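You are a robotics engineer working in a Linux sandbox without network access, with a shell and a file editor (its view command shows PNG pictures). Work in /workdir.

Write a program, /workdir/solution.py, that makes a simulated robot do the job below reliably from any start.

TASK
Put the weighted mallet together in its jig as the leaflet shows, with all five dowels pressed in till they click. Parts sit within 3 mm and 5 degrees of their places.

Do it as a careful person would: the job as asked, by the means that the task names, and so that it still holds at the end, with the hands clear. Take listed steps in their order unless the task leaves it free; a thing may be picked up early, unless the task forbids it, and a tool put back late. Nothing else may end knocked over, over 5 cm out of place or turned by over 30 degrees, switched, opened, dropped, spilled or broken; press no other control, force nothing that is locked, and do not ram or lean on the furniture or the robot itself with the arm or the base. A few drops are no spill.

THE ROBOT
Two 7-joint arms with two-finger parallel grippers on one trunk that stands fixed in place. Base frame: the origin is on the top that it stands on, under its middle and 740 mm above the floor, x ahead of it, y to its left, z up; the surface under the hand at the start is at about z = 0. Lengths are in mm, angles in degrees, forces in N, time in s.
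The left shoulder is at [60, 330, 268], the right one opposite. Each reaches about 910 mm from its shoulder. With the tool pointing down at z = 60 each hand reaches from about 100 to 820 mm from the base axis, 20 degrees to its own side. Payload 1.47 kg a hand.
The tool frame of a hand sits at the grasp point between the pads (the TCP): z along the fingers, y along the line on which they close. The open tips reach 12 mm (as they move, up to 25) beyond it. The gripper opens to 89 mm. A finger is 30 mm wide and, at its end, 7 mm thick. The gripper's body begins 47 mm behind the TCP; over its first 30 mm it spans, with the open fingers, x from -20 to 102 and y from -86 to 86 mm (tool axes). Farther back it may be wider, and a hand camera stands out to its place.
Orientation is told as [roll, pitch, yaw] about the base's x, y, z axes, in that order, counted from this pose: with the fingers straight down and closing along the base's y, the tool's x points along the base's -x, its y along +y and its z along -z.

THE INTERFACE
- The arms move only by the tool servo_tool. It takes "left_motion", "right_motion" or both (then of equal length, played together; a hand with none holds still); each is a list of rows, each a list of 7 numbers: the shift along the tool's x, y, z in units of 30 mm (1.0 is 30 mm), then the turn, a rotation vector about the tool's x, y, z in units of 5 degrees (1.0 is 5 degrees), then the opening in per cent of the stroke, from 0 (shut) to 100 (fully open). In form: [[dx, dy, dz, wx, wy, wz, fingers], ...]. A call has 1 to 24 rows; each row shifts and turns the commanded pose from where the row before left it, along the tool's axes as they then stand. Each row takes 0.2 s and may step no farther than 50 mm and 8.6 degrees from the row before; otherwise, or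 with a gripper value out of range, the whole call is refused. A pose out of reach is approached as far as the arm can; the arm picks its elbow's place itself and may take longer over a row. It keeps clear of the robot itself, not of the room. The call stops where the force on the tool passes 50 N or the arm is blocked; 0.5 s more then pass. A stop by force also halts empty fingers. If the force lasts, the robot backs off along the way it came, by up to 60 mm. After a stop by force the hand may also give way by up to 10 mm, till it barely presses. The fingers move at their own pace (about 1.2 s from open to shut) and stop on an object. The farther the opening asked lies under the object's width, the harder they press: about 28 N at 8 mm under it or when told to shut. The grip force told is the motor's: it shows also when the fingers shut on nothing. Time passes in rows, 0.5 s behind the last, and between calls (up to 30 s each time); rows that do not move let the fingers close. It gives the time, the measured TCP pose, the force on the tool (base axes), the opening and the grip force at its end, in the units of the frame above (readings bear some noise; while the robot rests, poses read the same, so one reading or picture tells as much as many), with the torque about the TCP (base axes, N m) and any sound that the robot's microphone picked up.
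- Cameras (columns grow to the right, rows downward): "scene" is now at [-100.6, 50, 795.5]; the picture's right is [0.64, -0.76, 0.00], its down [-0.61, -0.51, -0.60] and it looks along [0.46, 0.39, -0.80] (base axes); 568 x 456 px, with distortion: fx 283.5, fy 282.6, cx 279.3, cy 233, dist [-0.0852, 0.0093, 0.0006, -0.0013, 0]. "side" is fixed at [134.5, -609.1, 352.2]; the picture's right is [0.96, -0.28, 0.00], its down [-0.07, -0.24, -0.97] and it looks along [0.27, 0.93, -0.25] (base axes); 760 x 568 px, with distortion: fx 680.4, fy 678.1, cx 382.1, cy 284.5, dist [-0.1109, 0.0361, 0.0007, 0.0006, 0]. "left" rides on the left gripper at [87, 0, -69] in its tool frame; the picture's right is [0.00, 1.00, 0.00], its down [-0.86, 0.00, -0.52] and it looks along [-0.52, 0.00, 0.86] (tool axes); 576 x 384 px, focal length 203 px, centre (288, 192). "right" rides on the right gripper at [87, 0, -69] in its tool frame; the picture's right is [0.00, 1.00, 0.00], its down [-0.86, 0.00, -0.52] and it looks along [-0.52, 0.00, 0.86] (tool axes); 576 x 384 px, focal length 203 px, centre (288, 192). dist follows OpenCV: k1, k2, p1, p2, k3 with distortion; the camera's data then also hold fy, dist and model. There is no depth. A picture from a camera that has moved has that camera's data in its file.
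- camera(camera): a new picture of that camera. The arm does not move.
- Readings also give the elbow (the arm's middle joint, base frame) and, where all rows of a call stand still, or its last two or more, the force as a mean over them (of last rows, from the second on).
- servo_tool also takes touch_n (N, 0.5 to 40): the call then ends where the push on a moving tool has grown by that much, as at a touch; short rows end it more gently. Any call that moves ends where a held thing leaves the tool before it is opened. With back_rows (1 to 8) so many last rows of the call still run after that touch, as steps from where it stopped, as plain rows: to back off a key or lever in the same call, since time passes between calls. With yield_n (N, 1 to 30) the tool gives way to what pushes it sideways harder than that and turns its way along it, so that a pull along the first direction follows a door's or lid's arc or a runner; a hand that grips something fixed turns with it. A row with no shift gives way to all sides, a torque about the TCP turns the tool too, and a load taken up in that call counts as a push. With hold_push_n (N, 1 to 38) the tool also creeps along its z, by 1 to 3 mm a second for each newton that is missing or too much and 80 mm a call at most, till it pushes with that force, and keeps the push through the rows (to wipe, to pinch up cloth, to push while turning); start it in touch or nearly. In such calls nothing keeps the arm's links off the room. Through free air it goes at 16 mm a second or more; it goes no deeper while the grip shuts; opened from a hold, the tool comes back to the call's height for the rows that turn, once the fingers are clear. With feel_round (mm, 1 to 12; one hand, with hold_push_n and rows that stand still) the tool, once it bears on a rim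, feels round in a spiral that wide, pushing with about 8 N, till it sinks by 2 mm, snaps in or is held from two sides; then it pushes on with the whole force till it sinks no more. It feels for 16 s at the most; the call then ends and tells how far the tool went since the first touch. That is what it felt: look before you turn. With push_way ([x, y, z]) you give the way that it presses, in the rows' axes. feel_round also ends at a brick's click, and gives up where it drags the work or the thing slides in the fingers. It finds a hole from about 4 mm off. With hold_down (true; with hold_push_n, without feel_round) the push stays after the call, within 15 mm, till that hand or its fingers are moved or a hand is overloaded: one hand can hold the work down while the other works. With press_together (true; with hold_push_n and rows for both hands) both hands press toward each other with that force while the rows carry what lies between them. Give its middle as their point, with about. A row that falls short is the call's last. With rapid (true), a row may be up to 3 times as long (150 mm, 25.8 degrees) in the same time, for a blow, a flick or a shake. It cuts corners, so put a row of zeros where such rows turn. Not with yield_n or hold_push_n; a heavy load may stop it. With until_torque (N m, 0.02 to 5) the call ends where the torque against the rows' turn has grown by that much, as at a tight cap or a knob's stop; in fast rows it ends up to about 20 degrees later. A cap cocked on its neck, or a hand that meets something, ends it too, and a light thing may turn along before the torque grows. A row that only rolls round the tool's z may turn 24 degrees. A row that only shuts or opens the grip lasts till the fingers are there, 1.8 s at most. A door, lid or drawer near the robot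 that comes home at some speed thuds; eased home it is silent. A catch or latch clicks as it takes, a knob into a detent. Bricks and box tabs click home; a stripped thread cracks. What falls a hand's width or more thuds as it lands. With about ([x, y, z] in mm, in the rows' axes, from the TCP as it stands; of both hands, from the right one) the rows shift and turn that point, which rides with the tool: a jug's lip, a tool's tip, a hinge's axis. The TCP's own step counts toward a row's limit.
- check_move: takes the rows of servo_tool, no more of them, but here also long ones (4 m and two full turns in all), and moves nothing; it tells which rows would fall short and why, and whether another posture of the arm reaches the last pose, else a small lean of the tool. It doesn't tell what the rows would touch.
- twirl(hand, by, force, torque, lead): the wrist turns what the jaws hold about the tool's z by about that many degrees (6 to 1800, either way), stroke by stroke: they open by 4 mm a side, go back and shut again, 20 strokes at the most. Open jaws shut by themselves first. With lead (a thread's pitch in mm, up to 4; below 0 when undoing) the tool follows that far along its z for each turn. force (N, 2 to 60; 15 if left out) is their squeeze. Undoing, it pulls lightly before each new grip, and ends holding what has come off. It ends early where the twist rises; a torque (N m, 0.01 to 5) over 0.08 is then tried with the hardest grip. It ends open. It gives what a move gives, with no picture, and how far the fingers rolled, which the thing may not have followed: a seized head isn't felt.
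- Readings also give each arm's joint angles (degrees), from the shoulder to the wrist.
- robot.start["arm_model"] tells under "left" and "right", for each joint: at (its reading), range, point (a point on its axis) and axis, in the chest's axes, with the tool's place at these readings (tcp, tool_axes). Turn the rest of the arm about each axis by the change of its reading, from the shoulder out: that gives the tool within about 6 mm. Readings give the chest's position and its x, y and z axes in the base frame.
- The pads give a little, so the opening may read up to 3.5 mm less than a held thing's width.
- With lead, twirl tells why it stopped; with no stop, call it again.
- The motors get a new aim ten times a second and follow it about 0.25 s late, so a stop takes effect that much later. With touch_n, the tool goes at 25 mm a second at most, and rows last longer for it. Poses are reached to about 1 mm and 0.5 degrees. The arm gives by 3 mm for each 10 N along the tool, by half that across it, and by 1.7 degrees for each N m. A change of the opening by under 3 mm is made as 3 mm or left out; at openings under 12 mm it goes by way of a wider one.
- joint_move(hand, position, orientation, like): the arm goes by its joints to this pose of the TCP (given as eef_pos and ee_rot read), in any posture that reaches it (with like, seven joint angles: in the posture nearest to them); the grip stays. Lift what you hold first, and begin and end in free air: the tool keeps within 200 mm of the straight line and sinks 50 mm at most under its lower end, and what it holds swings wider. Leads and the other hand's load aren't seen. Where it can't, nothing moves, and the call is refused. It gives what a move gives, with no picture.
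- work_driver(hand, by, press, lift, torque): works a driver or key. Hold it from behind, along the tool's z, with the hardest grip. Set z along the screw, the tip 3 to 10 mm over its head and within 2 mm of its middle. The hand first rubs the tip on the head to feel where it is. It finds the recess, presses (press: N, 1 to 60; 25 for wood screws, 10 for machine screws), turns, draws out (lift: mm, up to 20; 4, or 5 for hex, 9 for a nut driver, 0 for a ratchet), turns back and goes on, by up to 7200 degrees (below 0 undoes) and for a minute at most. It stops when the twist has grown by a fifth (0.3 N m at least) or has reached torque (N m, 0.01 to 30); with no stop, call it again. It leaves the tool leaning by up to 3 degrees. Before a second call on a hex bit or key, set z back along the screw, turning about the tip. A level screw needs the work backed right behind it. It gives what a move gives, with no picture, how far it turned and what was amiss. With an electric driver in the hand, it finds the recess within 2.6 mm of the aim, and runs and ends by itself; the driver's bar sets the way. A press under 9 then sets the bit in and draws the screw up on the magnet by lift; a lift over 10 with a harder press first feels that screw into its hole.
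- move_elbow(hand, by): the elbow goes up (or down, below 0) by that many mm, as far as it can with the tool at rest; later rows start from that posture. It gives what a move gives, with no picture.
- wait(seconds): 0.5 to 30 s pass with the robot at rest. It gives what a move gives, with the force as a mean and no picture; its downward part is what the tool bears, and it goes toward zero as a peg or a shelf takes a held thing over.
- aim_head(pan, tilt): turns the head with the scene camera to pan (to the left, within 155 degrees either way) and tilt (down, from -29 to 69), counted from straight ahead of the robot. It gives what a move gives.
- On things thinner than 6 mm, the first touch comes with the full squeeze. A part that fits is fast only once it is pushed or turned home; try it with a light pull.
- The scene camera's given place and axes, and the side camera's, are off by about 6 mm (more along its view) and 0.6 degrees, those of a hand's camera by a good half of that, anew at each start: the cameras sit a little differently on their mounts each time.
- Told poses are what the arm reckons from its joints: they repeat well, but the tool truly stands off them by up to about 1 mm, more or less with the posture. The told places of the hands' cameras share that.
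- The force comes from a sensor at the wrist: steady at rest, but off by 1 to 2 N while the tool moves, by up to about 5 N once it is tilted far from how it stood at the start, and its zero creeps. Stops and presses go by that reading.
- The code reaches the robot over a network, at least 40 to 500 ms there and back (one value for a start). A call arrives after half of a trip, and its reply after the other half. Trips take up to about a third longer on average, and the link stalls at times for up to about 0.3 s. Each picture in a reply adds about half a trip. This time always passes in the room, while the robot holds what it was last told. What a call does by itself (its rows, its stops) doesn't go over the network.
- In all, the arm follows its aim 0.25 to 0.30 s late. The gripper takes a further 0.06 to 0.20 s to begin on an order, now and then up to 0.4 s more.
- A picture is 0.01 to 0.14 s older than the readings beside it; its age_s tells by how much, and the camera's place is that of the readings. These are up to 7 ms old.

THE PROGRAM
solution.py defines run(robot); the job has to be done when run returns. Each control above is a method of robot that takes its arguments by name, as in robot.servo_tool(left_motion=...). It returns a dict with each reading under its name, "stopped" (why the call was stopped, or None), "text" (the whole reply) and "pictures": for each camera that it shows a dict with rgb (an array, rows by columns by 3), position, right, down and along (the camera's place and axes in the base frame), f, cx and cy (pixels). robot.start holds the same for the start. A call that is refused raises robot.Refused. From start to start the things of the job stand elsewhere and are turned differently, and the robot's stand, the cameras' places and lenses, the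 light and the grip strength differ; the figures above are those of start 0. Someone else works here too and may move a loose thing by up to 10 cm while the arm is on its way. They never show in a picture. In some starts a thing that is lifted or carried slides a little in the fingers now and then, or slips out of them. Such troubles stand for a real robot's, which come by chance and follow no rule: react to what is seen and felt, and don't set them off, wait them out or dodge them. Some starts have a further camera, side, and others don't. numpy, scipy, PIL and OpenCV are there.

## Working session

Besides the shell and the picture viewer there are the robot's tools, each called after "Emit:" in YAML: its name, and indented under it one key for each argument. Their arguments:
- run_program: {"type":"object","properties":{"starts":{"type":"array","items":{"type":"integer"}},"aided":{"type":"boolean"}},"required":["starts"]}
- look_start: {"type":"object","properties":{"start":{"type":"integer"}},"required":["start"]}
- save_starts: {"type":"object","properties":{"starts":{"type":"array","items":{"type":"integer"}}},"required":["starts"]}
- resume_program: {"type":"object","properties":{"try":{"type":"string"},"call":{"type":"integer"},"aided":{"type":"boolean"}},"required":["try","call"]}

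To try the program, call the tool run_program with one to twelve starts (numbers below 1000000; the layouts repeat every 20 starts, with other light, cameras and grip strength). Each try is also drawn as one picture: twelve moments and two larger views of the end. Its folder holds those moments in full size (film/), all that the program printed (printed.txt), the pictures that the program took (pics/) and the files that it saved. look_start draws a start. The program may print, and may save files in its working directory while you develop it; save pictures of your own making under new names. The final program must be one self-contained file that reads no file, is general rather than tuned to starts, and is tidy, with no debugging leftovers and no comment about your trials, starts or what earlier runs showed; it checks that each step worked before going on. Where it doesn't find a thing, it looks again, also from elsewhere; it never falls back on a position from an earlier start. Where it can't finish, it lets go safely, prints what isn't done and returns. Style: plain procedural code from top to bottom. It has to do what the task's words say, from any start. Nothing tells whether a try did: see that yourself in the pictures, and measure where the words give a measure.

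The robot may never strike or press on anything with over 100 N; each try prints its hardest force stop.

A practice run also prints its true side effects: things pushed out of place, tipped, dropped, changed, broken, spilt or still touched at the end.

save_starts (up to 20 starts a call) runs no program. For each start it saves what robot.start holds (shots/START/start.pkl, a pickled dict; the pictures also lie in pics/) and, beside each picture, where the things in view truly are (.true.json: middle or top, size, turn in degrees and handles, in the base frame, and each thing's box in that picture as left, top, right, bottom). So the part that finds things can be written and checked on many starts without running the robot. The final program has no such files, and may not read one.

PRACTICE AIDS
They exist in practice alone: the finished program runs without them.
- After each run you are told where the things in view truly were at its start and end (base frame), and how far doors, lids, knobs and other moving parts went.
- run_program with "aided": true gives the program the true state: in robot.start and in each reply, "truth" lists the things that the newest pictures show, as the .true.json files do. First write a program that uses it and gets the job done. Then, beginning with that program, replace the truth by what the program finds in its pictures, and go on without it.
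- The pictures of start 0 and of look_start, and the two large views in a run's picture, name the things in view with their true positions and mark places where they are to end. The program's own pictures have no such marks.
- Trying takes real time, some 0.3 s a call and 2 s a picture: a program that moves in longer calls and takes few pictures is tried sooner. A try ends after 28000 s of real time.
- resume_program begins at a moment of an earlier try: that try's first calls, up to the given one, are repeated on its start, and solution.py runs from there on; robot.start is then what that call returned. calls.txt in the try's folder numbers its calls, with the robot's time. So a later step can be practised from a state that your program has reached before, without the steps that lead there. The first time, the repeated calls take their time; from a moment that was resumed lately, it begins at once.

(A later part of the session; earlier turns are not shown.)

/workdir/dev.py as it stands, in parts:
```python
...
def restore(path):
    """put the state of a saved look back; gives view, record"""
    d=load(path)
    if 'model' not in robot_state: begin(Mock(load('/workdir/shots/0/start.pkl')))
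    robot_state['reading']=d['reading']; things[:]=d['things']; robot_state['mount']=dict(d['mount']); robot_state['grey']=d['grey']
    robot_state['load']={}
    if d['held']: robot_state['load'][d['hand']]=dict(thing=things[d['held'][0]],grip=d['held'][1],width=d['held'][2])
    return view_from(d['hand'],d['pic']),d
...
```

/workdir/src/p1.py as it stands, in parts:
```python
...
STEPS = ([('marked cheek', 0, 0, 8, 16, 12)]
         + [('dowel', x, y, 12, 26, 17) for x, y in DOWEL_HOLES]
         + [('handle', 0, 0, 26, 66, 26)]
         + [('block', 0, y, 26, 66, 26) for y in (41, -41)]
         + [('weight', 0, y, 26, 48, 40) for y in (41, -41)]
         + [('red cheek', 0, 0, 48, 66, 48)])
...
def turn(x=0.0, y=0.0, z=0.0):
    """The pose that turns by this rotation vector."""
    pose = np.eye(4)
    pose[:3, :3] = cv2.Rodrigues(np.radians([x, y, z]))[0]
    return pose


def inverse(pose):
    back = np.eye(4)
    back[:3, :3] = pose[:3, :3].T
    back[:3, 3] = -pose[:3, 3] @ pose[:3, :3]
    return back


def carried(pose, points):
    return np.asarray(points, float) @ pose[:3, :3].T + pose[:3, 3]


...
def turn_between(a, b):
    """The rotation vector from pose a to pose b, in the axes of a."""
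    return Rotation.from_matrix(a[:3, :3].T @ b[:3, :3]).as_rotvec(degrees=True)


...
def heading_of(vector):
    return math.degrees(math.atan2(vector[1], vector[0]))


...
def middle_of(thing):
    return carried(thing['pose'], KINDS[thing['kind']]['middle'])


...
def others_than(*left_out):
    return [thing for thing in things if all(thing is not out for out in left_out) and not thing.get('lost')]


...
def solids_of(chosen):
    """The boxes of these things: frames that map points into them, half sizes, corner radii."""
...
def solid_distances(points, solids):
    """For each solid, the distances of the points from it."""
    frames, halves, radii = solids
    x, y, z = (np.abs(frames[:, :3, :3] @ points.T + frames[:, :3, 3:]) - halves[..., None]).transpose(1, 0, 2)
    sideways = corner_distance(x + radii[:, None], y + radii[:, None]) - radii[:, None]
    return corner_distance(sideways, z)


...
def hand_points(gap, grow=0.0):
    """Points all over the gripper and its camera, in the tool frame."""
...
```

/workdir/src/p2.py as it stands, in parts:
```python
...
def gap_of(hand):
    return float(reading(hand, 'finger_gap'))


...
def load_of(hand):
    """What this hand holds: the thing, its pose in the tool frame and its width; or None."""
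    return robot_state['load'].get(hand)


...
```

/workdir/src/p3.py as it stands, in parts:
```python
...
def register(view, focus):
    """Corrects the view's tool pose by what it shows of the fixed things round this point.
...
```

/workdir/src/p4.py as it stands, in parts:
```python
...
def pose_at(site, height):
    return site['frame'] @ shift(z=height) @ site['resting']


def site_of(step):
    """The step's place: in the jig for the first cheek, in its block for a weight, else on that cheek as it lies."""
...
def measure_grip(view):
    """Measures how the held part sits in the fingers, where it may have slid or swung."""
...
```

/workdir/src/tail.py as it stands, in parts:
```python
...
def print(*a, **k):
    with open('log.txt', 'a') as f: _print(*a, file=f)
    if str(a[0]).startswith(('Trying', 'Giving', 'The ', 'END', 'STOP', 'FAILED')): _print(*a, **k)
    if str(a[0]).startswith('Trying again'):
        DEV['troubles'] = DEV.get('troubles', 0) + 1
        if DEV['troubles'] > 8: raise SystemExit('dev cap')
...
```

```bash
cd /workdir && cat dev.py | head -60; sed -n 120,396p src/p1.py
```

```text
"""offline harness: exec the sources"""
import pickle, json, time, sys
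src=''.join(open(f'/workdir/src/{p}.py').read() for p in ('p1','p2','p3','p4') if __import__('os').path.exists(f'/workdir/src/{p}.py'))
exec(compile(src,'sol','exec'))
from tools import load, sheet, gam
from lay import L
class Mock:
    class Refused(Exception): pass
    def __init__(s,start): s.start=start
def true_jig(s):
    d=[i[1] for i in L[s%20] if i[0]=='dowel']
    kx=380 if min(abs(np.array([p[0] for p in d])[:,None]-np.array([308,344,380,416,452])).min(1))<2 else 330
    p=d[0];i=round((p[0]-kx+72)/36);ky=p[1]-(22 if i%2==0 else -22)
    return np.array([kx+85,ky+160.])
def draw(view,rgb,ths,scale=2,g=0.7):
    im=cv2.resize(gam(np.asarray(rgb),g),None,fx=scale,fy=scale,interpolation=cv2.INTER_CUBIC)
    for t in ths:
        if 'edges' in KINDS[t['kind']]:
            pts,_=edges_facing(t['kind'],t['pose'],camera_of(view)[:3,3])
            if not len(pts): continue
            pts=pts[in_sight(view,pts,blockers_of(t))]
        elif t['kind'] in('leaflet','wall'):
            b=KINDS[t['kind']]['boxes'][0]
            pts=carried(t['pose'],[(0,y,0) for y in range(-210,211,10)]+[(0,y,z) for y in (-210,210) for z in range(0,330,10)] if t['kind']=='leaflet' else [(x,0,0) for x in range(-400,400,10)])
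        else: continue
        px,d=project(view,pts)
        for p in px[d>30]: cv2.circle(im,tuple(int(v) for v in np.clip(np.round(((p+0.5)*scale-0.5)*16),-1e6,1e6)),16,(0,0,255) if t['kind']!='dowel' else (255,0,255),-1,cv2.LINE_AA,4)
    return im
def restore(path):
    """put the state of a saved look back; gives view, record"""
    d=load(path)
    if 'model' not in robot_state: begin(Mock(load('/workdir/shots/0/start.pkl')))
    robot_state['reading']=d['reading']; things[:]=d['things']; robot_state['mount']=dict(d['mount']); robot_state['grey']=d['grey']
    robot_state['load']={}
    if d['held']: robot_state['load'][d['hand']]=dict(thing=things[d['held'][0]],grip=d['held'][1],width=d['held'][2])
    return view_from(d['hand'],d['pic']),d
def show(paths,out='v/a.png',cols=2,crop=None,scale=2,marks=True):
    ims=[]
    for p in paths:
        v,d=restore(p); im=draw(v,d['pic']['rgb'],others_than() if marks else [],scale)
        if crop: im=im[crop[2]*scale:crop[3]*scale,crop[0]*scale:crop[1]*scale]
        im=np.ascontiguousarray(im); cv2.putText(im,p[-8:-4],(5,18),0,0.6,(255,255,0),2); ims.append(im)
    sheet(ims,cols,out)
def first_views(run,n=7):
    """views of the survey, masked with the things known at the first look after it"""
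    k=1
    while load(f'runs/{run}/v{k:03d}.pkl')['tag'][0]=='look_at': k+=1
    vs=[restore(f'runs/{run}/v{i:03d}.pkl')[0] for i in range(1,k)]
    restore(f'runs/{run}/v{k:03d}.pkl'); robot_state['first views']=with_known_edges(vs)
    robot_state['spots']=[middle_of(t)*(1,1,0) for t in things if t['kind'] in LOOSE_PARTS and not t.get('lost')]
    return vs
def tell(t): return f"{t['kind']} {middle_of(t).round(1)} tilt {tilt_of(t['pose']):.1f} head {heading_of(t['pose'][:3,0]):.0f}/{heading_of(t['pose'][:3,2]):.0f}"
def tell_plan(p):
    if not p: return None
    s=f"{p['hand']} wrist {p['wrist']} at {p['tool'][:3,3].round()} head {heading_of(p['tool'][:3,0]):.0f} tilt {angle_between(p['tool'][:3,2],(0,0,-1)):.0f}"
    return s+(f" DRAG {p['way'].round()}" if 'way' in p else f" w {p['width']}+{p['spare']} to {'final' if p['site']['final'] else p['site']['frame'][:3,3].round()} release {p['site']['release']} stance {tilt_of(p['site']['resting']):.0f}")

def turn_between(a, b):
    """The rotation vector from pose a to pose b, in the axes of a."""
    return Rotation.from_matrix(a[:3, :3].T @ b[:3, :3]).as_rotvec(degrees=True)


def tilt_of(pose):
    return angle_between(pose[:3, 2], (0, 0, 1))


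def heading_of(vector):
    return math.degrees(math.atan2(vector[1], vector[0]))


FINGERS_DOWN = turn(y=180)


def pointing_down(heading):
    """The fingers straight down, with the camera on the side of this heading."""
    return turn(z=heading + 180) @ FINGERS_DOWN


def box_corners(box):
    return np.array(list(itertools.product(box[0:2], box[2:4], box[4:6])), float)


def box_skin(box, spacing):
    """Points all over the faces of a box."""
    ticks = [np.linspace(a, b, max(2, math.ceil((b - a) / spacing) + 1)) for a, b in zip(box[0::2], box[1::2])]
    points = np.array(list(itertools.product(*ticks)))
    return points[(np.isclose(points, box[0::2]) | np.isclose(points, box[1::2])).any(1)]


def is_round(thing):
    return 'radius' in KINDS[thing['kind']]


def body_corners(kind):
    """The corners of each convex body of a kind."""
    spec = KINDS[kind]
    if 'radius' in spec:
        radius, chamfer, height = spec['radius'], spec['chamfer'], spec['boxes'][0][5]
        rings = [(radius - chamfer, 0), (radius, chamfer), (radius, height - chamfer), (radius - chamfer, height)]
        angles = np.radians(np.arange(0, 360, 18))
        return [np.array([(r * math.cos(a), r * math.sin(a), z) for r, z in rings for a in angles])]
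    bodies = []
    for box, bevel in itertools.zip_longest(spec['boxes'], spec.get('bevels', []), fillvalue=0):
        narrow = np.add(box, (0, 0, bevel, -bevel, 0, 0))
        low = np.add(box, (0, 0, 0, 0, bevel, -bevel))
        bodies.append(np.unique(np.vstack([box_corners(narrow), box_corners(low)]), axis=0))
    return bodies


def edge_samples(a, b, normal_a, normal_b):
    count = max(1, round(np.linalg.norm(b - a) / 5))
    return [np.r_[a + (b - a) * (i + 0.5) / count, unit(b - a), normal_a, normal_b] for i in range(count)]


def model_edges(kind):
    """Rows of points on a kind's edges: place, direction, and the normals of the two faces."""
    spec, rows = KINDS[kind], []
    for corners in body_corners(kind):
        hull = ConvexHull(corners)
        normals = hull.equations[:, :3]
        for i, neighbours in enumerate(hull.neighbors):
            for j in neighbours:
                if j > i and normals[i] @ normals[j] < 0.999:
                    ends = corners[np.intersect1d(hull.simplices[i], hull.simplices[j])]
                    rows += edge_samples(*ends - spec.get('eased', 0) * (normals[i] + normals[j]), normals[i], normals[j])
    top, up, down = spec['boxes'][0][5], (0, 0, 1), (0, 0, -1)
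    for x, y, radius in spec.get('holes', []):
        for a in np.linspace(0, 2 * np.pi, 12 if radius < 8 else 20, endpoint=False):
            c, s = math.cos(a), math.sin(a)
            rows.append(np.r_[x + radius * c, y + radius * s, top, -s, c, 0, up, down])
    if 'pocket' in spec:
        x, y, _ = spec['pocket']
        rim = np.array([(x, y, top), (-x, y, top), (-x, -y, top), (x, -y, top)], float)
        for a, b in zip(rim, np.roll(rim, 1, axis=0)):
            rows += edge_samples(a, b, up, down)
    return np.array(rows)


def prepare_models():
    for kind, spec in KINDS.items():
        if 'hue' in spec:
            spec['edges'] = model_edges(kind)
            spec['corners'] = np.vstack(body_corners(kind))
            spec['middle'] = (spec['corners'].min(0) + spec['corners'].max(0)) / 2
            spec['skin'] = np.vstack([box_skin(box, 10) for box in spec['boxes']])
            if 'radius' in spec:
                ring = [turn(z=a)[:2, 0] * spec['radius'] for a in range(0, 360, 45)]
                spec['skin'] = np.array([(x, y, z) for x, y in ring for z in np.linspace(0, spec['boxes'][0][5], 7)])


def resting_pose(kind, stance):
    """The pose of a thing that is turned by stance and rests with its middle over the origin."""
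    pose = stance @ shift(*-KINDS[kind]['middle'])
    return shift(z=-carried(pose, KINDS[kind]['corners'])[:, 2].min()) @ pose


def middle_of(thing):
    return carried(thing['pose'], KINDS[thing['kind']]['middle'])


def foot_of(thing):
    return carried(thing['pose'], KINDS[thing['kind']]['corners'])[:, 2].min()


def all_of(kind):
    return [thing for thing in things if thing['kind'] == kind]


def others_than(*left_out):
    return [thing for thing in things if all(thing is not out for out in left_out) and not thing.get('lost')]


def hollow_boxes(spec):
    """The boxes of a kind, with its pocket left free."""
    if 'pocket' not in spec:
        return spec['boxes']
    (x0, x1, y0, y1, z0, z1), (x, y, floor) = spec['boxes'][0], spec['pocket']
    return [(x0, -x, y0, y1, z0, z1), (x, x1, y0, y1, z0, z1), (x0, x1, y0, -y, z0, z1), (x0, x1, y, y1, z0, z1),
            (x0, x1, y0, y1, -20, floor)] + spec['boxes'][1:]


def solids_of(chosen):
    """The boxes of these things: frames that map points into them, half sizes, corner radii."""
    frames, halves, radii = [], [], []
    for thing in chosen:
        spec = KINDS[thing['kind']]
        for box in thing.get('boxes') or hollow_boxes(spec):
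            low, high = np.array(box[0::2], float), np.array(box[1::2], float)
            frames.append(inverse(thing['pose'] @ shift(*(low + high) / 2)))
            halves.append((high - low) / 2)
            radii.append(thing.get('radius') or spec.get('radius', 0.0))
    return np.reshape(frames, (-1, 4, 4)), np.reshape(halves, (-1, 3)), np.array(radii, float)


def corner_distance(a, b):
    """How far a point is outside a square corner, from how far it is beyond each of its sides."""
    return np.sqrt(np.maximum(a, 0) ** 2 + np.maximum(b, 0) ** 2) + np.minimum(np.maximum(a, b), 0)


def solid_distances(points, solids):
    """For each solid, the distances of the points from it."""
    frames, halves, radii = solids
    x, y, z = (np.abs(frames[:, :3, :3] @ points.T + frames[:, :3, 3:]) - halves[..., None]).transpose(1, 0, 2)
    sideways = corner_distance(x + radii[:, None], y + radii[:, None]) - radii[:, None]
    return corner_distance(sideways, z)


def solids_near(solids, point, reach):
    near = solid_distances(np.array([point]), solids)[:, 0] < reach
    return tuple(part[near] for part in solids)


def clearances(points, solids):
    """How far each point is from the nearest solid or the table."""
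    return np.vstack([solid_distances(points, solids), points[:, 2]]).min(0)


# ---------------------------------------------------------------- The shape and reach of the arms

def fingertip(gap):
    """How far the tips stand beyond the TCP at this opening."""
    return -29.9 + math.sqrt(55 ** 2 - ((gap - 17) / 2) ** 2)


def finger_boxes(gap, grow=0.0):
    """Pads, knuckles and links of both fingers, widened outward by grow."""
    tip, boxes = fingertip(gap), []
    for thickness, start, end in ((7.5, 0, 16), (13, 16, 37), (22, 37, 52), (42, 52, 110)):
        inner, outer = gap / 2, gap / 2 + thickness + grow
        for y0, y1 in ((inner, outer), (-outer, -inner)):
            boxes.append((-15 - grow, 15 + grow, y0, y1, tip - end, tip - start))
    return boxes


def hand_points(gap, grow=0.0):
    """Points all over the gripper and its camera, in the tool frame."""
    known, key = robot_state['hand points'], (round(gap), grow)
    if key not in known:
        body = [(-24, 24, -56, 56, -80, -47), (-39, 39, -56, 56, -180, -80), (39, 103, -25, 25, -115, -59)]
        fingers = finger_boxes(gap, grow)
        known[key] = np.vstack([box_skin(box, 6) for box in fingers[:4]]
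                               + [box_skin(box, 12) for box in fingers[4:6]]
                               + [box_skin(box, 22) for box in fingers[6:] + body])
    return known[key]


def forward(hand, joints):
    """The tool's pose at these joint angles, and a point and the axis of each joint."""
    model = robot_state['model'][hand]
    rotation, offset, points, axes = np.eye(3), np.array([0, 0, SHOULDERS[hand][2]]), [], []
    for point, axis, change in zip(model['point'], model['axis'], np.radians(joints - model['at'])):
        points.append(rotation @ point + offset)
        axes.append(rotation @ axis)
        rotation = rotation @ cv2.Rodrigues(axis * change)[0]
        offset = points[-1] - rotation @ point
    tool = shift(*(rotation @ model['tcp'] + offset))
    tool[:3, :3] = rotation @ model['tool_axes'].T
    return tool, np.array(points), np.array(axes)


def solve_joints(hand, tool, seed):
    """Joint angles near the seed that give this pose with the seed's third joint, or None."""
    joints, free = np.array(seed, float), [0, 1, 3, 4, 5, 6]
    for _ in range(30):
        now, points, axes = forward(hand, joints)
        error = np.r_[(tool[:3, 3] - now[:3, 3]) / 300, cv2.Rodrigues(tool[:3, :3] @ now[:3, :3].T)[0][:, 0]]
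        if np.abs(error).max() < 3e-4:
            joints = (joints + 180) % 360 - 180
            return joints if within_limits(hand, joints) else None
        jacobian = np.vstack([np.cross(axes, now[:3, 3] - points).T / 300, axes.T])[:, free]
        step = jacobian.T @ np.linalg.solve(jacobian @ jacobian.T + 1e-4 * np.eye(6), error)
        joints[free] += np.degrees(step) * min(1, 0.5 / np.abs(step).max())
    return None


def within_limits(hand, joints):
    """Whether the joints are in their ranges, with the upper arm well away from the trunk."""
    low, high = robot_state['model'][hand]['range'].T
    return np.all((joints > low + 2.5) & (joints < high - 2.5)) and abs(joints[0]) < 130 and joints[1] > -74


def arm_balls(hand, joints):
    """The tool's pose, and the centres and radii of balls that cover the arm from the shoulder on."""
    tool, points, axes = forward(hand, joints)
    shoulder, elbow, wrist = points[1] - 68 * axes[1], points[3] + 75 * axes[3], points[5]
    centres = [points[1], shoulder, *np.linspace(shoulder, points[2], 4)[1:], points[3],
               *np.linspace(elbow, wrist, 5), wrist - 60 * axes[5], points[6], points[6] + 60 * tool[:3, 2]]
    return tool, np.array(centres), np.array([58] * 5 + [55] * 3 + [48] * 4 + [45] * 2)


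def arm_bodies(hand, joints):
    """An arm as things for the other arm to keep clear of, with the wide berth that the robot asks for."""
    tool, centres, radii = arm_balls(hand, joints)
    links = [dict(kind='link', pose=shift(*centre), boxes=[(-r - 52, r + 52, -r - 52, r + 52, -r - 25, r + 25)])
             for centre, r in zip(centres, radii)]
    return links + [dict(kind='wall', pose=tool, boxes=[(-40, 103, -88, 88, -180, 25)])]


def arm_clearance(hand, joints, solids):
    """How far the arm is from the solids, and its wrist from its own shoulder."""
    _, centres, radii = arm_balls(hand, joints)
    own = np.linalg.norm(centres[:3, None] - centres[None, -4:], axis=2) - radii[:3, None] - radii[None, -4:]
    return min((clearances(centres[2:-1], solids) - radii[2:-1]).min(), own.min() + 15)


def side_of(joints):
    """Whether the wrist is upright (0) or turned over to one side (1 or -1). A held thing bars a change of that."""
    return int(np.sign(joints[4])) if abs(joints[4]) > 90 else 0


def keeps_side(joints, wrist):
    return 98 < wrist * joints[4] < 168 if wrist else abs(joints[4]) < 82


def posture_for(hand, tools, solids, wrist):
    """Joint angles for the last of these poses, in a posture that reaches all of them safely; or None."""
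    reach = max(np.linalg.norm(carried(tool, (0, 0, -247)) - SHOULDERS[hand]) for tool in tools)
    if reach > 700:
        return None
    side = -1 if hand == 'left' else 1
    bearing = heading_of(carried(tools[0], (0, 0, -247)) - SHOULDERS[hand])
    roll = side * (bearing - heading_of(tools[0][:3, 1]) - 90)
    for swivel in (25, -25, 0, 40, -40, 55, -55, 75, -75) if wrist else (0, 20, -20, 40, -40, 60, -60, 80, -80):
        joints = np.array([side * bearing - swivel, -10, swivel, 135, 0, 50, roll], float)
        if wrist:
            joints += (0, -10, 0, 20, 180, -90, 180)
        for tool in tools:
            joints = solve_joints(hand, tool, joints)
            if joints is None or not keeps_side(joints, wrist) or arm_clearance(hand, joints, solids) < 25:
                break
        else:
            return joints
    return None
```

```bash
cd /workdir && cat src/p2.py
```

```text
# ---------------------------------------------------------------- Moving

def reading(hand, name):
    return np.array(robot_state['reading'][f'{hand}_{name}'], float)


def joints_of(hand):
    return reading(hand, 'joint angles')


def gap_of(hand):
    return float(reading(hand, 'finger_gap'))


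def tool_of(hand):
    tool = shift(*reading(hand, 'eef_pos'))
    tool[:3, :3] = Rotation.from_euler('xyz', reading(hand, 'ee_rot'), degrees=True).as_matrix()
    return tool @ FINGERS_DOWN


def load_of(hand):
    """What this hand holds: the thing, its pose in the tool frame and its width; or None."""
    return robot_state['load'].get(hand)


def call(control, **arguments):
    """Uses a control and keeps its readings; a held thing moves along, and its loss is a Trouble."""
    robot = robot_state['robot']
    try:
        reply = getattr(robot, control)(**arguments)
    except robot.Refused as refusal:
        raise Refusal(f'{control} was refused: {refusal}') from None
    robot_state['reading'] = reply
    robot_state['clicks'] += any(sound in str(reply.get('heard')) for sound in ('snap', 'click'))
    stopped = reply['stopped'] or ''
    for hand, load in list(robot_state['load'].items()):
        thing = load['thing']
        thing['pose'] = tool_of(hand) @ load['grip']
        if 'left the tool' in stopped or abs(gap_of(hand) - load['width']) > 4:
            del robot_state['load'][hand]
            thing['lost'] = True
            robot_state['aim'][hand] = tool_of(hand)
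            raise Trouble(f"the {thing['kind']} slipped out of the fingers")
    return stopped


def glide(hand, target, stride=20.0, **options):
    """Moves the tool along a straight line; says whether it was stopped on the way."""
    start = robot_state['aim'][hand]
    way, rotation = target[:3, 3] - start[:3, 3], turn_between(start, target)
    count = max(1, math.ceil(np.linalg.norm(way) / stride), math.ceil(np.linalg.norm(rotation) / 5))
    rows = [[*(way @ (start @ turn(*rotation * i / count))[:3, :3] / count / 30), *(rotation / count / 5),
             robot_state['opening'][hand]] for i in range(count)]
    robot_state['aim'][hand] = target
    for first in range(0, count, 24):
        stopped = call('servo_tool', **{f'{hand}_motion': np.array(rows[first:first + 24]).tolist()}, **options)
        if stopped:
            aim = tool_of(hand)
            if "row's line" in stopped:
                share = (aim[:3, 3] - start[:3, 3]) @ way / (way @ way + 1e-9)
                aim = shift(*way * share) @ start @ turn(*rotation * np.clip(share, 0, 1))
            robot_state['aim'][hand] = aim
            return True
    return False


def set_gap(hand, gap):
    robot_state['opening'][hand] = float(np.clip(100 * gap / STROKE, 0, 100))
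    glide(hand, robot_state['aim'][hand])


def outline_of(hand):
    """Points on the hand and on what it holds, in the tool frame."""
    points, load = hand_points(gap_of(hand)), load_of(hand)
    return np.vstack([points, carried(load['grip'], KINDS[load['thing']['kind']]['skin'])]) if load else points


def surroundings(hand):
    """The solids of all that is not held, and of the other arm."""
    held = [load['thing'] for load in robot_state['load'].values()]
    return solids_of(others_than(*held) + arm_bodies(OTHER[hand], joints_of(OTHER[hand])))


def parking_for(hand):
    """A pose and a posture that are out of the other arm's way."""
    side = 1 if hand == 'left' else -1
    for x, y in ((320, 420), (340, 330), (330, 260)):
        target = shift(x, side * y, 320) @ turn(z=-35 * side) @ FINGERS_DOWN
        posture = posture_for(hand, [target], solids_of(others_than()), 0)
        if posture is not None:
            return target, posture
    return tool_of(hand), joints_of(hand)


def obstacles_for(hand, part):
    """The solids of all but this part, and of the other arm once it is parked.

    The robot keeps its hands well off its columns, so these count as wider with each try at the part that has failed.
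    """
    wide = KINDS['column']['radius'] + 12 * min(3, len(part.get('failed', [])))
    berths = [dict(column, boxes=[(-wide, wide, -wide, wide, 60, 200)], radius=wide) for column in all_of('column')]
    return solids_of(others_than(part) + berths + arm_bodies(OTHER[hand], parking_for(OTHER[hand])[1]))


def raised(tool, outline, height=CARRY_HEIGHT):
    """This pose, lifted till the lowest point of the outline is at least at that height."""
    return shift(z=max(0.0, height - carried(tool, outline)[:, 2].min())) @ tool


def rise(hand, height=CARRY_HEIGHT):
    aim = robot_state['aim'][hand]
    target = raised(aim, outline_of(hand), height)
    if target[2, 3] > aim[2, 3] + 2 and glide(hand, target):
        raise Trouble('the hand was stopped on its way up')


def room_left(hand, joints, outline, solids, backdrop):
    """Clearances on the way: of the arm, of the hand with its load, and of either from the wall and the leaflets."""
    tool, centres, radii = arm_balls(hand, joints)
    points = carried(tool, outline)
    free = min(clearances(points, solids_near(solids, tool[:3, 3], 330)).min(), points[:, 2].min() - CLUTTER_HEIGHT)
    wide = min(clearances(points, backdrop).min(), (clearances(centres[4:], backdrop) - radii[4:]).min())
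    return np.array([arm_clearance(hand, joints, solids), free, wide])


def route(hand, goal):
    """Joint angles to pass through, so that the arm gets to the goal clear of everything."""
    start, outline, solids = joints_of(hand), outline_of(hand), surroundings(hand)
    backdrop = solids_of(all_of('wall') + all_of('leaflet'))
    ends = [(joints, room_left(hand, joints, outline, solids, backdrop) - 3) for joints in (start, goal)]

    def free(joints):
        near_ends = [room + np.array([0, 0, 0.6]) * np.abs(joints - end)[:6].max() for end, room in ends]
        return (room_left(hand, joints, outline, solids, backdrop) >= np.min([TRAVEL_ROOM, *near_ends], axis=0)).all()

    def clear(a, b):
        shares = np.linspace(0, 1, int(np.abs(b - a).max() / 2.5) + 3)[1:-1]
        return all(free(a + (b - a) * share) for share in chance.permutation(shares))

    if clear(start, goal):
        return [goal]
    nodes = [start, goal]
    for spread in np.linspace(0.1, 1.5, 400):
        node = start + (goal - start) * chance.uniform(-0.1, 1.1) + chance.normal(0, spread, 7) * (25, 20, 25, 20, 20, 20, 0)
        if load_of(hand) and not keeps_side(node, side_of(start)):
            continue
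        if (within_limits(hand, node) and forward(hand, node)[0][2, 2] < -0.4
                and (room_left(hand, node, outline, solids, backdrop) >= np.add(TRAVEL_ROOM, 4)).all()):
            nodes.append(node)
    nodes = np.array(nodes)
    lengths = np.linalg.norm((nodes[:, None] - nodes[None]) * (1, 1.5, 1, 1, 0.6, 0.6, 0.3), axis=2) + 25
    checked = set()
    for _ in range(600):
        before = dijkstra(lengths, indices=1, return_predecessors=True)[1]
        if before[0] < 0:
            break
        path = [0]
        while path[-1] != 1:
            path.append(before[path[-1]])
        for a, b in zip(path, path[1:]):
            if (a, b) not in checked and not clear(nodes[a], nodes[b]):
                lengths[a, b] = lengths[b, a] = np.inf
                break
            checked.add((a, b))
        else:
            return list(nodes[path[1:]])
    raise Refusal('there is no free way for the arm')


def swing(hand, joints, tool):
    """Moves by the joints, in pieces so short that the robot makes no detours of its own."""
    start = joints_of(hand)
    count = math.ceil(np.abs((joints - start) / (50, 35, 50, 35, 60, 40, 120)).max() + 1e-6)
    for like in np.linspace(start, joints, count + 1)[1:]:
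        pose = tool if np.allclose(like, joints) else forward(hand, like)[0]
        angles = Rotation.from_matrix((pose @ FINGERS_DOWN)[:3, :3]).as_euler('xyz', degrees=True)
        stopped = call('joint_move', hand=hand, position=pose[:3, 3].tolist(), orientation=angles.tolist(),
                       like=like.tolist())
        robot_state['aim'][hand] = tool_of(hand) if stopped else pose
        if stopped:
            raise Trouble(f'the arm was stopped on its way: {stopped}')


def travel(hand, target, posture):
    """Takes the tool to a pose in free air."""
    if posture is None:
        raise Refusal('a place is out of reach')
    rise(hand)
    for joints in route(hand, posture)[:-1]:
        swing(hand, joints, forward(hand, joints)[0])
    swing(hand, posture, target)


def park(hand):
    target, posture = parking_for(hand)
    if np.linalg.norm(tool_of(hand)[:3, 3] - target[:3, 3]) > 5:
        travel(hand, target, posture)


def push_down(hand, lowest, force, at_rest):
    """Pushes straight down until a click, that height of the TCP or that force over the one at rest.

    Under load the arm also gives way sideways, which would tilt and wedge the work, so
    the aim is led against that, step by step.
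    """
    line, clicks = tool_of(hand), robot_state['clicks']
    for _ in range(25):
        aim, now, push = robot_state['aim'][hand], tool_of(hand)[:3, 3], reading(hand, 'contact_force') - at_rest
        if now[2] <= lowest or push[2] > force or robot_state['clicks'] > clicks:
            break
        lead = (aim[:3, 3] - now + 0.12 * push)[:2] * (1 + 3 / max(push[2], 6))
        if glide(hand, shift(*line[:2, 3] + np.clip(lead, -9, 9) - aim[:2, 3], -1.5) @ aim):
            break
    glide(hand, shift(z=tool_of(hand)[2, 3] - line[2, 3]) @ line)


# ---------------------------------------------------------------- Seeing

NOMINAL_MOUNT = shift(86.7, 0, -69.5) @ turn(y=-31.14) @ turn(z=90)


def hues_of(rgb):
    """log(red / green), log(green / blue) and the log of the brightness at each pixel."""
    logs = np.log(cv2.GaussianBlur(rgb, (0, 0), 1.0) + 6)
    return np.dstack([logs[..., 0] - logs[..., 1], logs[..., 1] - logs[..., 2], logs.mean(2)])


def grey_of(hues):
    """The hue that this camera gives the grey table."""
    pixels = hues[:220].reshape(-1, 3)
    pixels = pixels[pixels[:, 2] > np.percentile(pixels[:, 2], 15), :2]
    grey = np.array([0.04, 0.0])
    for reach in (0.2, 0.12, 0.07, 0.05):
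        near = np.linalg.norm(pixels - grey, axis=1) < reach
        grey = np.median(pixels[near], axis=0) if near.any() else grey
    return np.r_[grey, 0].astype(np.float32)


def view_from(hand, picture):
    rgb = np.asarray(picture['rgb'], np.float32)
    hues = hues_of(rgb)
    red, green, blue = cv2.split(cv2.GaussianBlur(rgb, (0, 0), 1.0))
    shades = np.dstack([cv2.GaussianBlur(rgb.mean(2), (0, 0), 0.65), 1.3 * (red - green), 1.3 * (green - blue)])
    grey = robot_state['grey'].setdefault(hand, grey_of(hues))
    return dict(hand=hand, tool=tool_of(hand), gap=gap_of(hand), shades=shades, hues=hues - grey,
                focal=picture['f'], centre=np.array([picture['cx'], picture['cy']]) - 0.5)


def look(hand):
    call('wait', seconds=0.5)
    return view_from(hand, robot_state['robot'].camera(camera=hand)['pictures'][hand])


def camera_of(view):
    return view['tool'] @ robot_state['mount'][view['hand']]


def project(view, points):
    """The pixels of these points, and their depths."""
    local = carried(inverse(camera_of(view)), points)
    depth = np.maximum(local[..., 2], 1.0)
    return local[..., :2] / depth[..., None] * view['focal'] + view['centre'], depth


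def sample(image, pixels, interpolation=cv2.INTER_LINEAR):
    pixels = np.clip(pixels, -10, 1000).astype(np.float32)
    return cv2.remap(image, pixels[..., 0], pixels[..., 1], interpolation, borderMode=cv2.BORDER_REPLICATE)


def open_pixels(view):
    """1 where the picture shows neither its own border nor the gripper, else 0."""
    mask = np.zeros(view['shades'].shape[:2], np.float32)
    mask[4:-4, 4:-4] = 1
    for box in finger_boxes(view['gap']) + [(-40, 24, -56, 56, -75, -47)]:
        corners = box_corners(box)
        corners[:, 2] = np.maximum(corners[:, 2], -75)
        pixels = project(view, carried(view['tool'], corners))[0]
        cv2.fillConvexPoly(mask, cv2.convexHull(np.round(pixels).astype(np.int32)), 0)
    return mask


def in_sight(view, points, blockers):
    """Which of the points are in the picture and hidden neither by the gripper nor by these solids."""
    if not len(points):
        return np.zeros(0, bool)
    frames, halves, _ = blockers
    eye = camera_of(view)[:3, 3]
    starts = (points + 2.5 * unit(eye - points)) @ frames[:, :3, :3].transpose(0, 2, 1) + frames[:, None, :3, 3]
    ways = (frames[:, :3, :3] @ eye + frames[:, :3, 3])[:, None] - starts
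    ways = np.where(np.abs(ways) < 1e-9, 1e-9, ways)
    a, b = (halves[:, None] - starts) / ways, (-halves[:, None] - starts) / ways
    hidden = (np.maximum(np.minimum(a, b).max(2), 0) < np.minimum(np.maximum(a, b).min(2), 1)).any(0)
    pixels, depth = project(view, points)
    return ~hidden & (depth > 30) & (sample(open_pixels(view), pixels[None])[0] > 0.99)


def edges_facing(kind, pose, eye):
    """The places and directions of the edges that show from this point: outlines and sharp creases."""
    edges = KINDS[kind]['edges']
    toward = unit(carried(inverse(pose), eye) - edges[:, :3])
    a, b = (toward * edges[:, 6:9]).sum(1), (toward * edges[:, 9:12]).sum(1)
    sharp = (edges[:, 6:9] * edges[:, 9:12]).sum(1) < 0.3
    more, less = np.maximum(a, b), np.minimum(a, b)
    shown = np.where(sharp, (more > 0.12) & ((less < 0.02) | (less > 0.12)), (more > 1e-3) & (less <= 1e-3))
    return carried(pose, edges[shown, :3]), edges[shown, 3:6] @ pose[:3, :3].T


def trace_edges(thing, view, width, blockers):
    """Looks for the thing's edges up to width pixels from where they should be.

    Gives the points in sight, their normals in the picture, the offsets found and how clear they are.
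    """
    points, directions = edges_facing(thing['kind'], thing['pose'], camera_of(view)[:3, 3])
    seen = in_sight(view, points, blockers)
    if not seen.any():
        return np.zeros((0, 3)), np.zeros((0, 2)), np.zeros(0), np.zeros(0)
    points, directions = points[seen], directions[seen]
    pixels = project(view, points)[0]
    along = unit(project(view, points + 0.1 * directions)[0] - pixels)
    normals = along[:, ::-1] * (1, -1)
    steps = np.arange(-width - 1, width + 1.01, 0.5)
    lines = pixels[:, None] + steps[None, :, None] * normals[:, None]
    left, middle, right = (sample(view['shades'], lines + side * along[:, None], cv2.INTER_CUBIC) for side in (-1, 0, 1))
    mean = (left + middle + right) / 3
    across = np.linalg.norm(mean[:, 2:] - mean[:, :-2], axis=2)
    lengthwise = np.linalg.norm(right - left, axis=2)[:, 2:-2] / 2
    before, at, after, steps = across[:, :-2], across[:, 1:-1], across[:, 2:], steps[2:-2]
    clear = at ** 2 / (at ** 2 + 4 * lengthwise ** 2 + 9) * ((at >= before) & (at > after))
    rows, best = np.arange(len(points)), (clear * at ** 0.3 * np.exp(-0.5 * (steps / width) ** 2)).argmax(1)
    before, at, after = before[rows, best], at[rows, best], after[rows, best]
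    offsets = steps[best] + np.clip(0.25 * (before - after) / np.minimum(before - 2 * at + after, -1e-6), -0.3, 0.3)
    return points, normals, offsets, clear[rows, best]


def blockers_of(thing):
    return solids_near(solids_of(others_than(thing)), middle_of(thing), 300)


def fit(entries, views, widths=(6, 4, 2.5, 1.5, 1.5), mount=None, focus=None):
    """Moves things till their edges lie on those in the pictures.

    Each entry is a thing, the axes in which it may move, and how far it is likely to be off along and
    about them. With mount (six such figures) the camera's place on the hand is fitted too.
    With a focus, the edges near that point count most.
    """
    slack = np.concatenate([entry[2] for entry in entries] + [mount or (0,) * 6]) * np.tile(
        np.r_[1, 1, 1, np.radians([1, 1, 1])], len(entries) + 1)
    moved = np.zeros(len(slack))
    blockers = [blockers_of(entry[0]) for entry in entries]
    for width in widths:
        rows, offsets, weights = [], [], []
        for (number, (thing, axes, _)), view in itertools.product(enumerate(entries), views):
            points, normals, found, clear = trace_edges(thing, view, width, blockers[number])
            camera = camera_of(view)
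            local = carried(inverse(camera), points)
            slope = np.c_[normals, -(normals * local[:, :2]).sum(1) / local[:, 2]] * view['focal'] / local[:, 2:]
            in_world = slope @ camera[:3, :3].T
            block = np.zeros((len(points), len(slack)))
            block[:, 6 * number:6 * number + 6] = np.c_[in_world @ axes, np.cross(points - middle_of(thing), in_world) @ axes]
            block[:, -6:] = -np.c_[slope, np.cross(local, slope)]
            rows.append(block * slack)
            offsets.append(found)
            near = 1 / (1 + ((points - focus) ** 2).sum(1) / 60 ** 2) if focus is not None else 1
            weights.append(near * clear ** 2)
        rows, offsets, weights = np.vstack(rows), np.concatenate(offsets), np.concatenate(weights)
        step = np.zeros(len(slack))
        for scale in (1.0, 0.5, 0.3, 0.3):
            robust = 2 * weights / (1 + ((offsets - rows @ step) / (scale * width)) ** 2)
            step = np.linalg.solve(rows.T @ (rows * robust[:, None]) + np.eye(len(slack)), rows.T @ (robust * offsets) - moved)
        moved += step
        step = (step * slack).reshape(-1, 6)
        for (thing, axes, _), change in zip(entries, step):
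            middle = middle_of(thing)
            thing['pose'] = (shift(*middle + axes @ change[:3]) @ turn(*np.degrees(axes @ change[3:]))
                             @ shift(*-middle) @ thing['pose'])
        if mount:
            hand = views[0]['hand']
            robot_state['mount'][hand] = robot_state['mount'][hand] @ shift(*step[-1, :3]) @ turn(*np.degrees(step[-1, 3:]))


def flat(thing, reach, spin):
    """An entry for fit: the thing slides and turns on what it lies on."""
    still = is_round(thing) and abs(thing['pose'][2, 2]) > 0.9
    return thing, np.eye(3), (reach, reach, 0, 0, 0, 0 if still else spin)


def likeness(kind, hues):
    u, v, spread_u, spread_v = KINDS[kind]['hue']
    return np.exp(-0.5 * (((hues[..., 0] - u) / spread_u) ** 2 + ((hues[..., 1] - v) / spread_v) ** 2))


def with_known_edges(views):
    """The views, each with a mask of the edges that the known things account for."""
    marked = []
    for view in views:
        mask = np.zeros(view['shades'].shape[:2], np.uint8)
        for thing in others_than():
            if 'edges' in KINDS[thing['kind']]:
                points, directions = edges_facing(thing['kind'], thing['pose'], camera_of(view)[:3, 3])
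                seen = in_sight(view, points, blockers_of(thing))
                ends = project(view, np.stack([points - 2.5 * directions, points + 2.5 * directions], 1)[seen])[0]
                cv2.polylines(mask, list(np.round(ends).astype(np.int32)), False, 1, 4)
        marked.append(dict(view, known=mask.astype(np.float32)))
    return marked


def support(thing, views):
    """How well the pictures bear the thing out, by its edges and by its colour: each from 0 to 1."""
    blockers, middle = blockers_of(thing), middle_of(thing)
    edges, colours = np.array([0.0, 1e-9]), np.array([0.0, 1e-9])
    for view in views:
        weight = (200 / np.linalg.norm(camera_of(view)[:3, 3] - middle)) ** 3
        points, _, offsets, clear = trace_edges(thing, view, 2, blockers)
        if len(points):
            new = 1 - sample(view['known'], project(view, points)[0][None])[0] if 'known' in view else np.ones(len(points))
            edges += weight * np.array([(new * clear * np.exp(-0.5 * (offsets / 0.9) ** 2)).sum(), (0.4 + 0.6 * new).sum() + 3])
            inner = np.vstack([points + unit(middle - points) * depth for depth in (3, 6)])
            hues = sample(view['hues'], project(view, inner)[0][None])[0]
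            well_lit = np.interp(hues[:, 2], (2.4, 3.3, 5.1, 5.4), (0.04, 1, 1, 0.04))
            colours += weight * np.array([well_lit @ likeness(thing['kind'], hues), well_lit.sum()])
    return edges[0] / edges[1], colours[0] / colours[1]


def plan_view(views, plane, reach, pitch):
    """For each view: its shades and hues on a square of this plane, how much each cell counts and which are new."""
    ticks = np.arange(-reach, reach + pitch, pitch)
    grid = np.dstack([*np.meshgrid(ticks, ticks, indexing='ij'), np.zeros((len(ticks),) * 2)])
    points = carried(plane, grid)
    for view in views:
        pixels, depth = project(view, points)
        toward = camera_of(view)[:3, 3] - points
        distance = np.linalg.norm(toward, axis=2)
        weight = (sample(open_pixels(view), pixels) > 0.99) * (depth > 30) * (
            200 * np.maximum(toward @ plane[:3, 2], 0) / distance ** 2) ** 2
        weight = cv2.erode(weight.astype(np.float32), np.ones((5, 5), np.uint8))
        new = 1 - sample(view['known'], pixels) if 'known' in view else 1
        yield sample(view['shades'], pixels), sample(view['hues'], pixels), weight, new


def best_matches(field, pattern, spins, pitch, gain, count):
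    """Slides and turns a pattern (x, y, value) over a field; gives scores with poses in the field's plane."""
    size = len(field)
    padded = fft.next_fast_len(size + int(np.abs(pattern[0]).max() * 1.1 / pitch))
    spectrum = fft.fft2(field.astype(np.complex64), (padded, padded))
    best, best_spin = np.full(field.shape, -1.0, np.float32), np.zeros(field.shape)
    for spin in spins:
        cells = np.round(pattern[0] @ turn(z=spin)[:2, :2].T / pitch).astype(int)
        kernel = np.zeros((padded, padded), np.complex64)
        twist = np.exp(2j * math.radians(spin)) if np.iscomplexobj(pattern[1]) else 1
        np.add.at(kernel, (cells[:, 0], cells[:, 1]), pattern[1] * twist / len(cells))
        score = fft.ifft2(spectrum * np.conj(fft.fft2(kernel)))[:size, :size].real * gain
        best_spin[score > best] = spin
        best = np.maximum(best, score)
    peaks = np.argwhere(best == ndimage.maximum_filter(best, int(12 / pitch) * 2 + 1))
    peaks = peaks[np.argsort(-best[peaks[:, 0], peaks[:, 1]])[:count]]
    return [(best[i, j], shift((i - size // 2) * pitch, (j - size // 2) * pitch) @ turn(z=best_spin[i, j])) for i, j in peaks]


def search(kind, views, ground, stance, reach, count=4):
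    """Scores and poses at which a thing of this kind, turned by stance, may rest on the ground plane."""
    spec = KINDS[kind]
    resting = resting_pose(kind, stance)
    points, directions = edges_facing(kind, resting, (0, 0, 1e6))
    height, size = np.median(points[:, 2]), np.linalg.norm(points[:, :2], axis=1).max()
    pitch = 1.5 if size < 50 else 2.0
    reach = pitch * math.ceil((reach + size) / pitch)
    edges, colour, total = 0, 0, 1e-6
    for shades, hues, weight, new in plan_view(views, ground @ shift(z=height), reach, pitch):
        slopes = (cv2.Sobel(shades, cv2.CV_32F, 0, 1) + 1j * cv2.Sobel(shades, cv2.CV_32F, 1, 0)) / 8
        edges = edges + weight * new * (slopes ** 2).sum(2) / ((np.abs(slopes) ** 2).sum(2) + 25)
        colour, total = colour + weight * likeness(kind, hues), total + weight
    gain = np.sqrt(cv2.GaussianBlur(colour / total, (0, 0), min(size, 35) / 2 / pitch))
    normals = (directions[:, 1] - 1j * directions[:, 0]) ** 2
    turns = spec.get('turns', (0, 1 if 'radius' in spec and tilt_of(stance) < 1 else 180))
    spins = np.arange(*turns, min(8, 200 / size))
    matches = best_matches(edges / total, (points[:, :2], normals), spins, pitch, gain, count)
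    flips = (0, 180) if kind == 'handle' else (0, 45, 90, 135) if kind == 'weight' and len(spins) > 1 else (0,)
    return [(score, ground @ pose @ turn(z=flip) @ resting) for score, pose in matches for flip in flips if score > 0.12]
```

```bash
cd /workdir && cat > t40.py <<'EOF'
exec(open('dev.py').read())
for n in (109,125,127):
    v,d=restore(f'runs/031_start610/v{n:03d}.pkl')
    step=[s for s in STEPS if s[0]=='weight' and s[2]==-41][0]
    site=site_of(step)
    register(v, site['frame'][:3,3]); measure_grip(v)
    lowest = pose_at(site, site['release']) @ inverse(load_of('left')['grip'])
    print(n, 'spins', site['frame'][:3,3].round(1), 'lowest', lowest[:3,3].round(1), heading_of(lowest[:3,0]), gap_of('left'))
    # the site as planned has the spin; reproduce by taking the spin nearest to the present tool
    best=min(range(0,360,15), key=lambda s: np.linalg.norm(turn_between(pose_at(dict(site,frame=site['frame']@turn(z=s)),14)@inverse(load_of('left')['grip']), v['tool'])))
    s2=dict(site,frame=site['frame']@turn(z=best))
    lowest = pose_at(s2, s2['release']) @ inverse(load_of('left')['grip'])
    print('  lowest', lowest[:3,3].round(1), round(heading_of(lowest[:3,0])))
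    pts=carried(lowest,hand_points(gap_of('left')))
    for t in others_than(load_of('left')['thing']):
        c=solid_distances(pts,solids_of([t])).min(0)
        if c.min()<4: print('   ',t['kind'],middle_of(t).round(1),c.min().round(2),hand_points(gap_of('left'))[c.argmin()].round(1))
EOF
python t40.py
```

```text
109 spins [464.5 108.4  26. ] lowest [464.7 108.4  73.8] -44.87155852286829 19.6
  lowest [464.7 108.6  73.8] 0
    block [464.5 108.4  37. ] 0.68 [15.  17.3 25.1]
125 spins [464.5 108.4  26. ] lowest [464.6 106.4  75.3] -89.8858112897331 20.0
  lowest [466.5 108.5  75.3] 0
    block [464.5 108.4  37. ] 0.7 [-15.  -17.3  25.1]
127 spins [464.5 108.4  26. ] lowest [464.6 108.1  73.6] -89.87150209242118 19.6
  lowest [464.9 108.5  73.6] 0
    block [464.5 108.4  37. ] 0.45 [15.  17.3 25.1]
```

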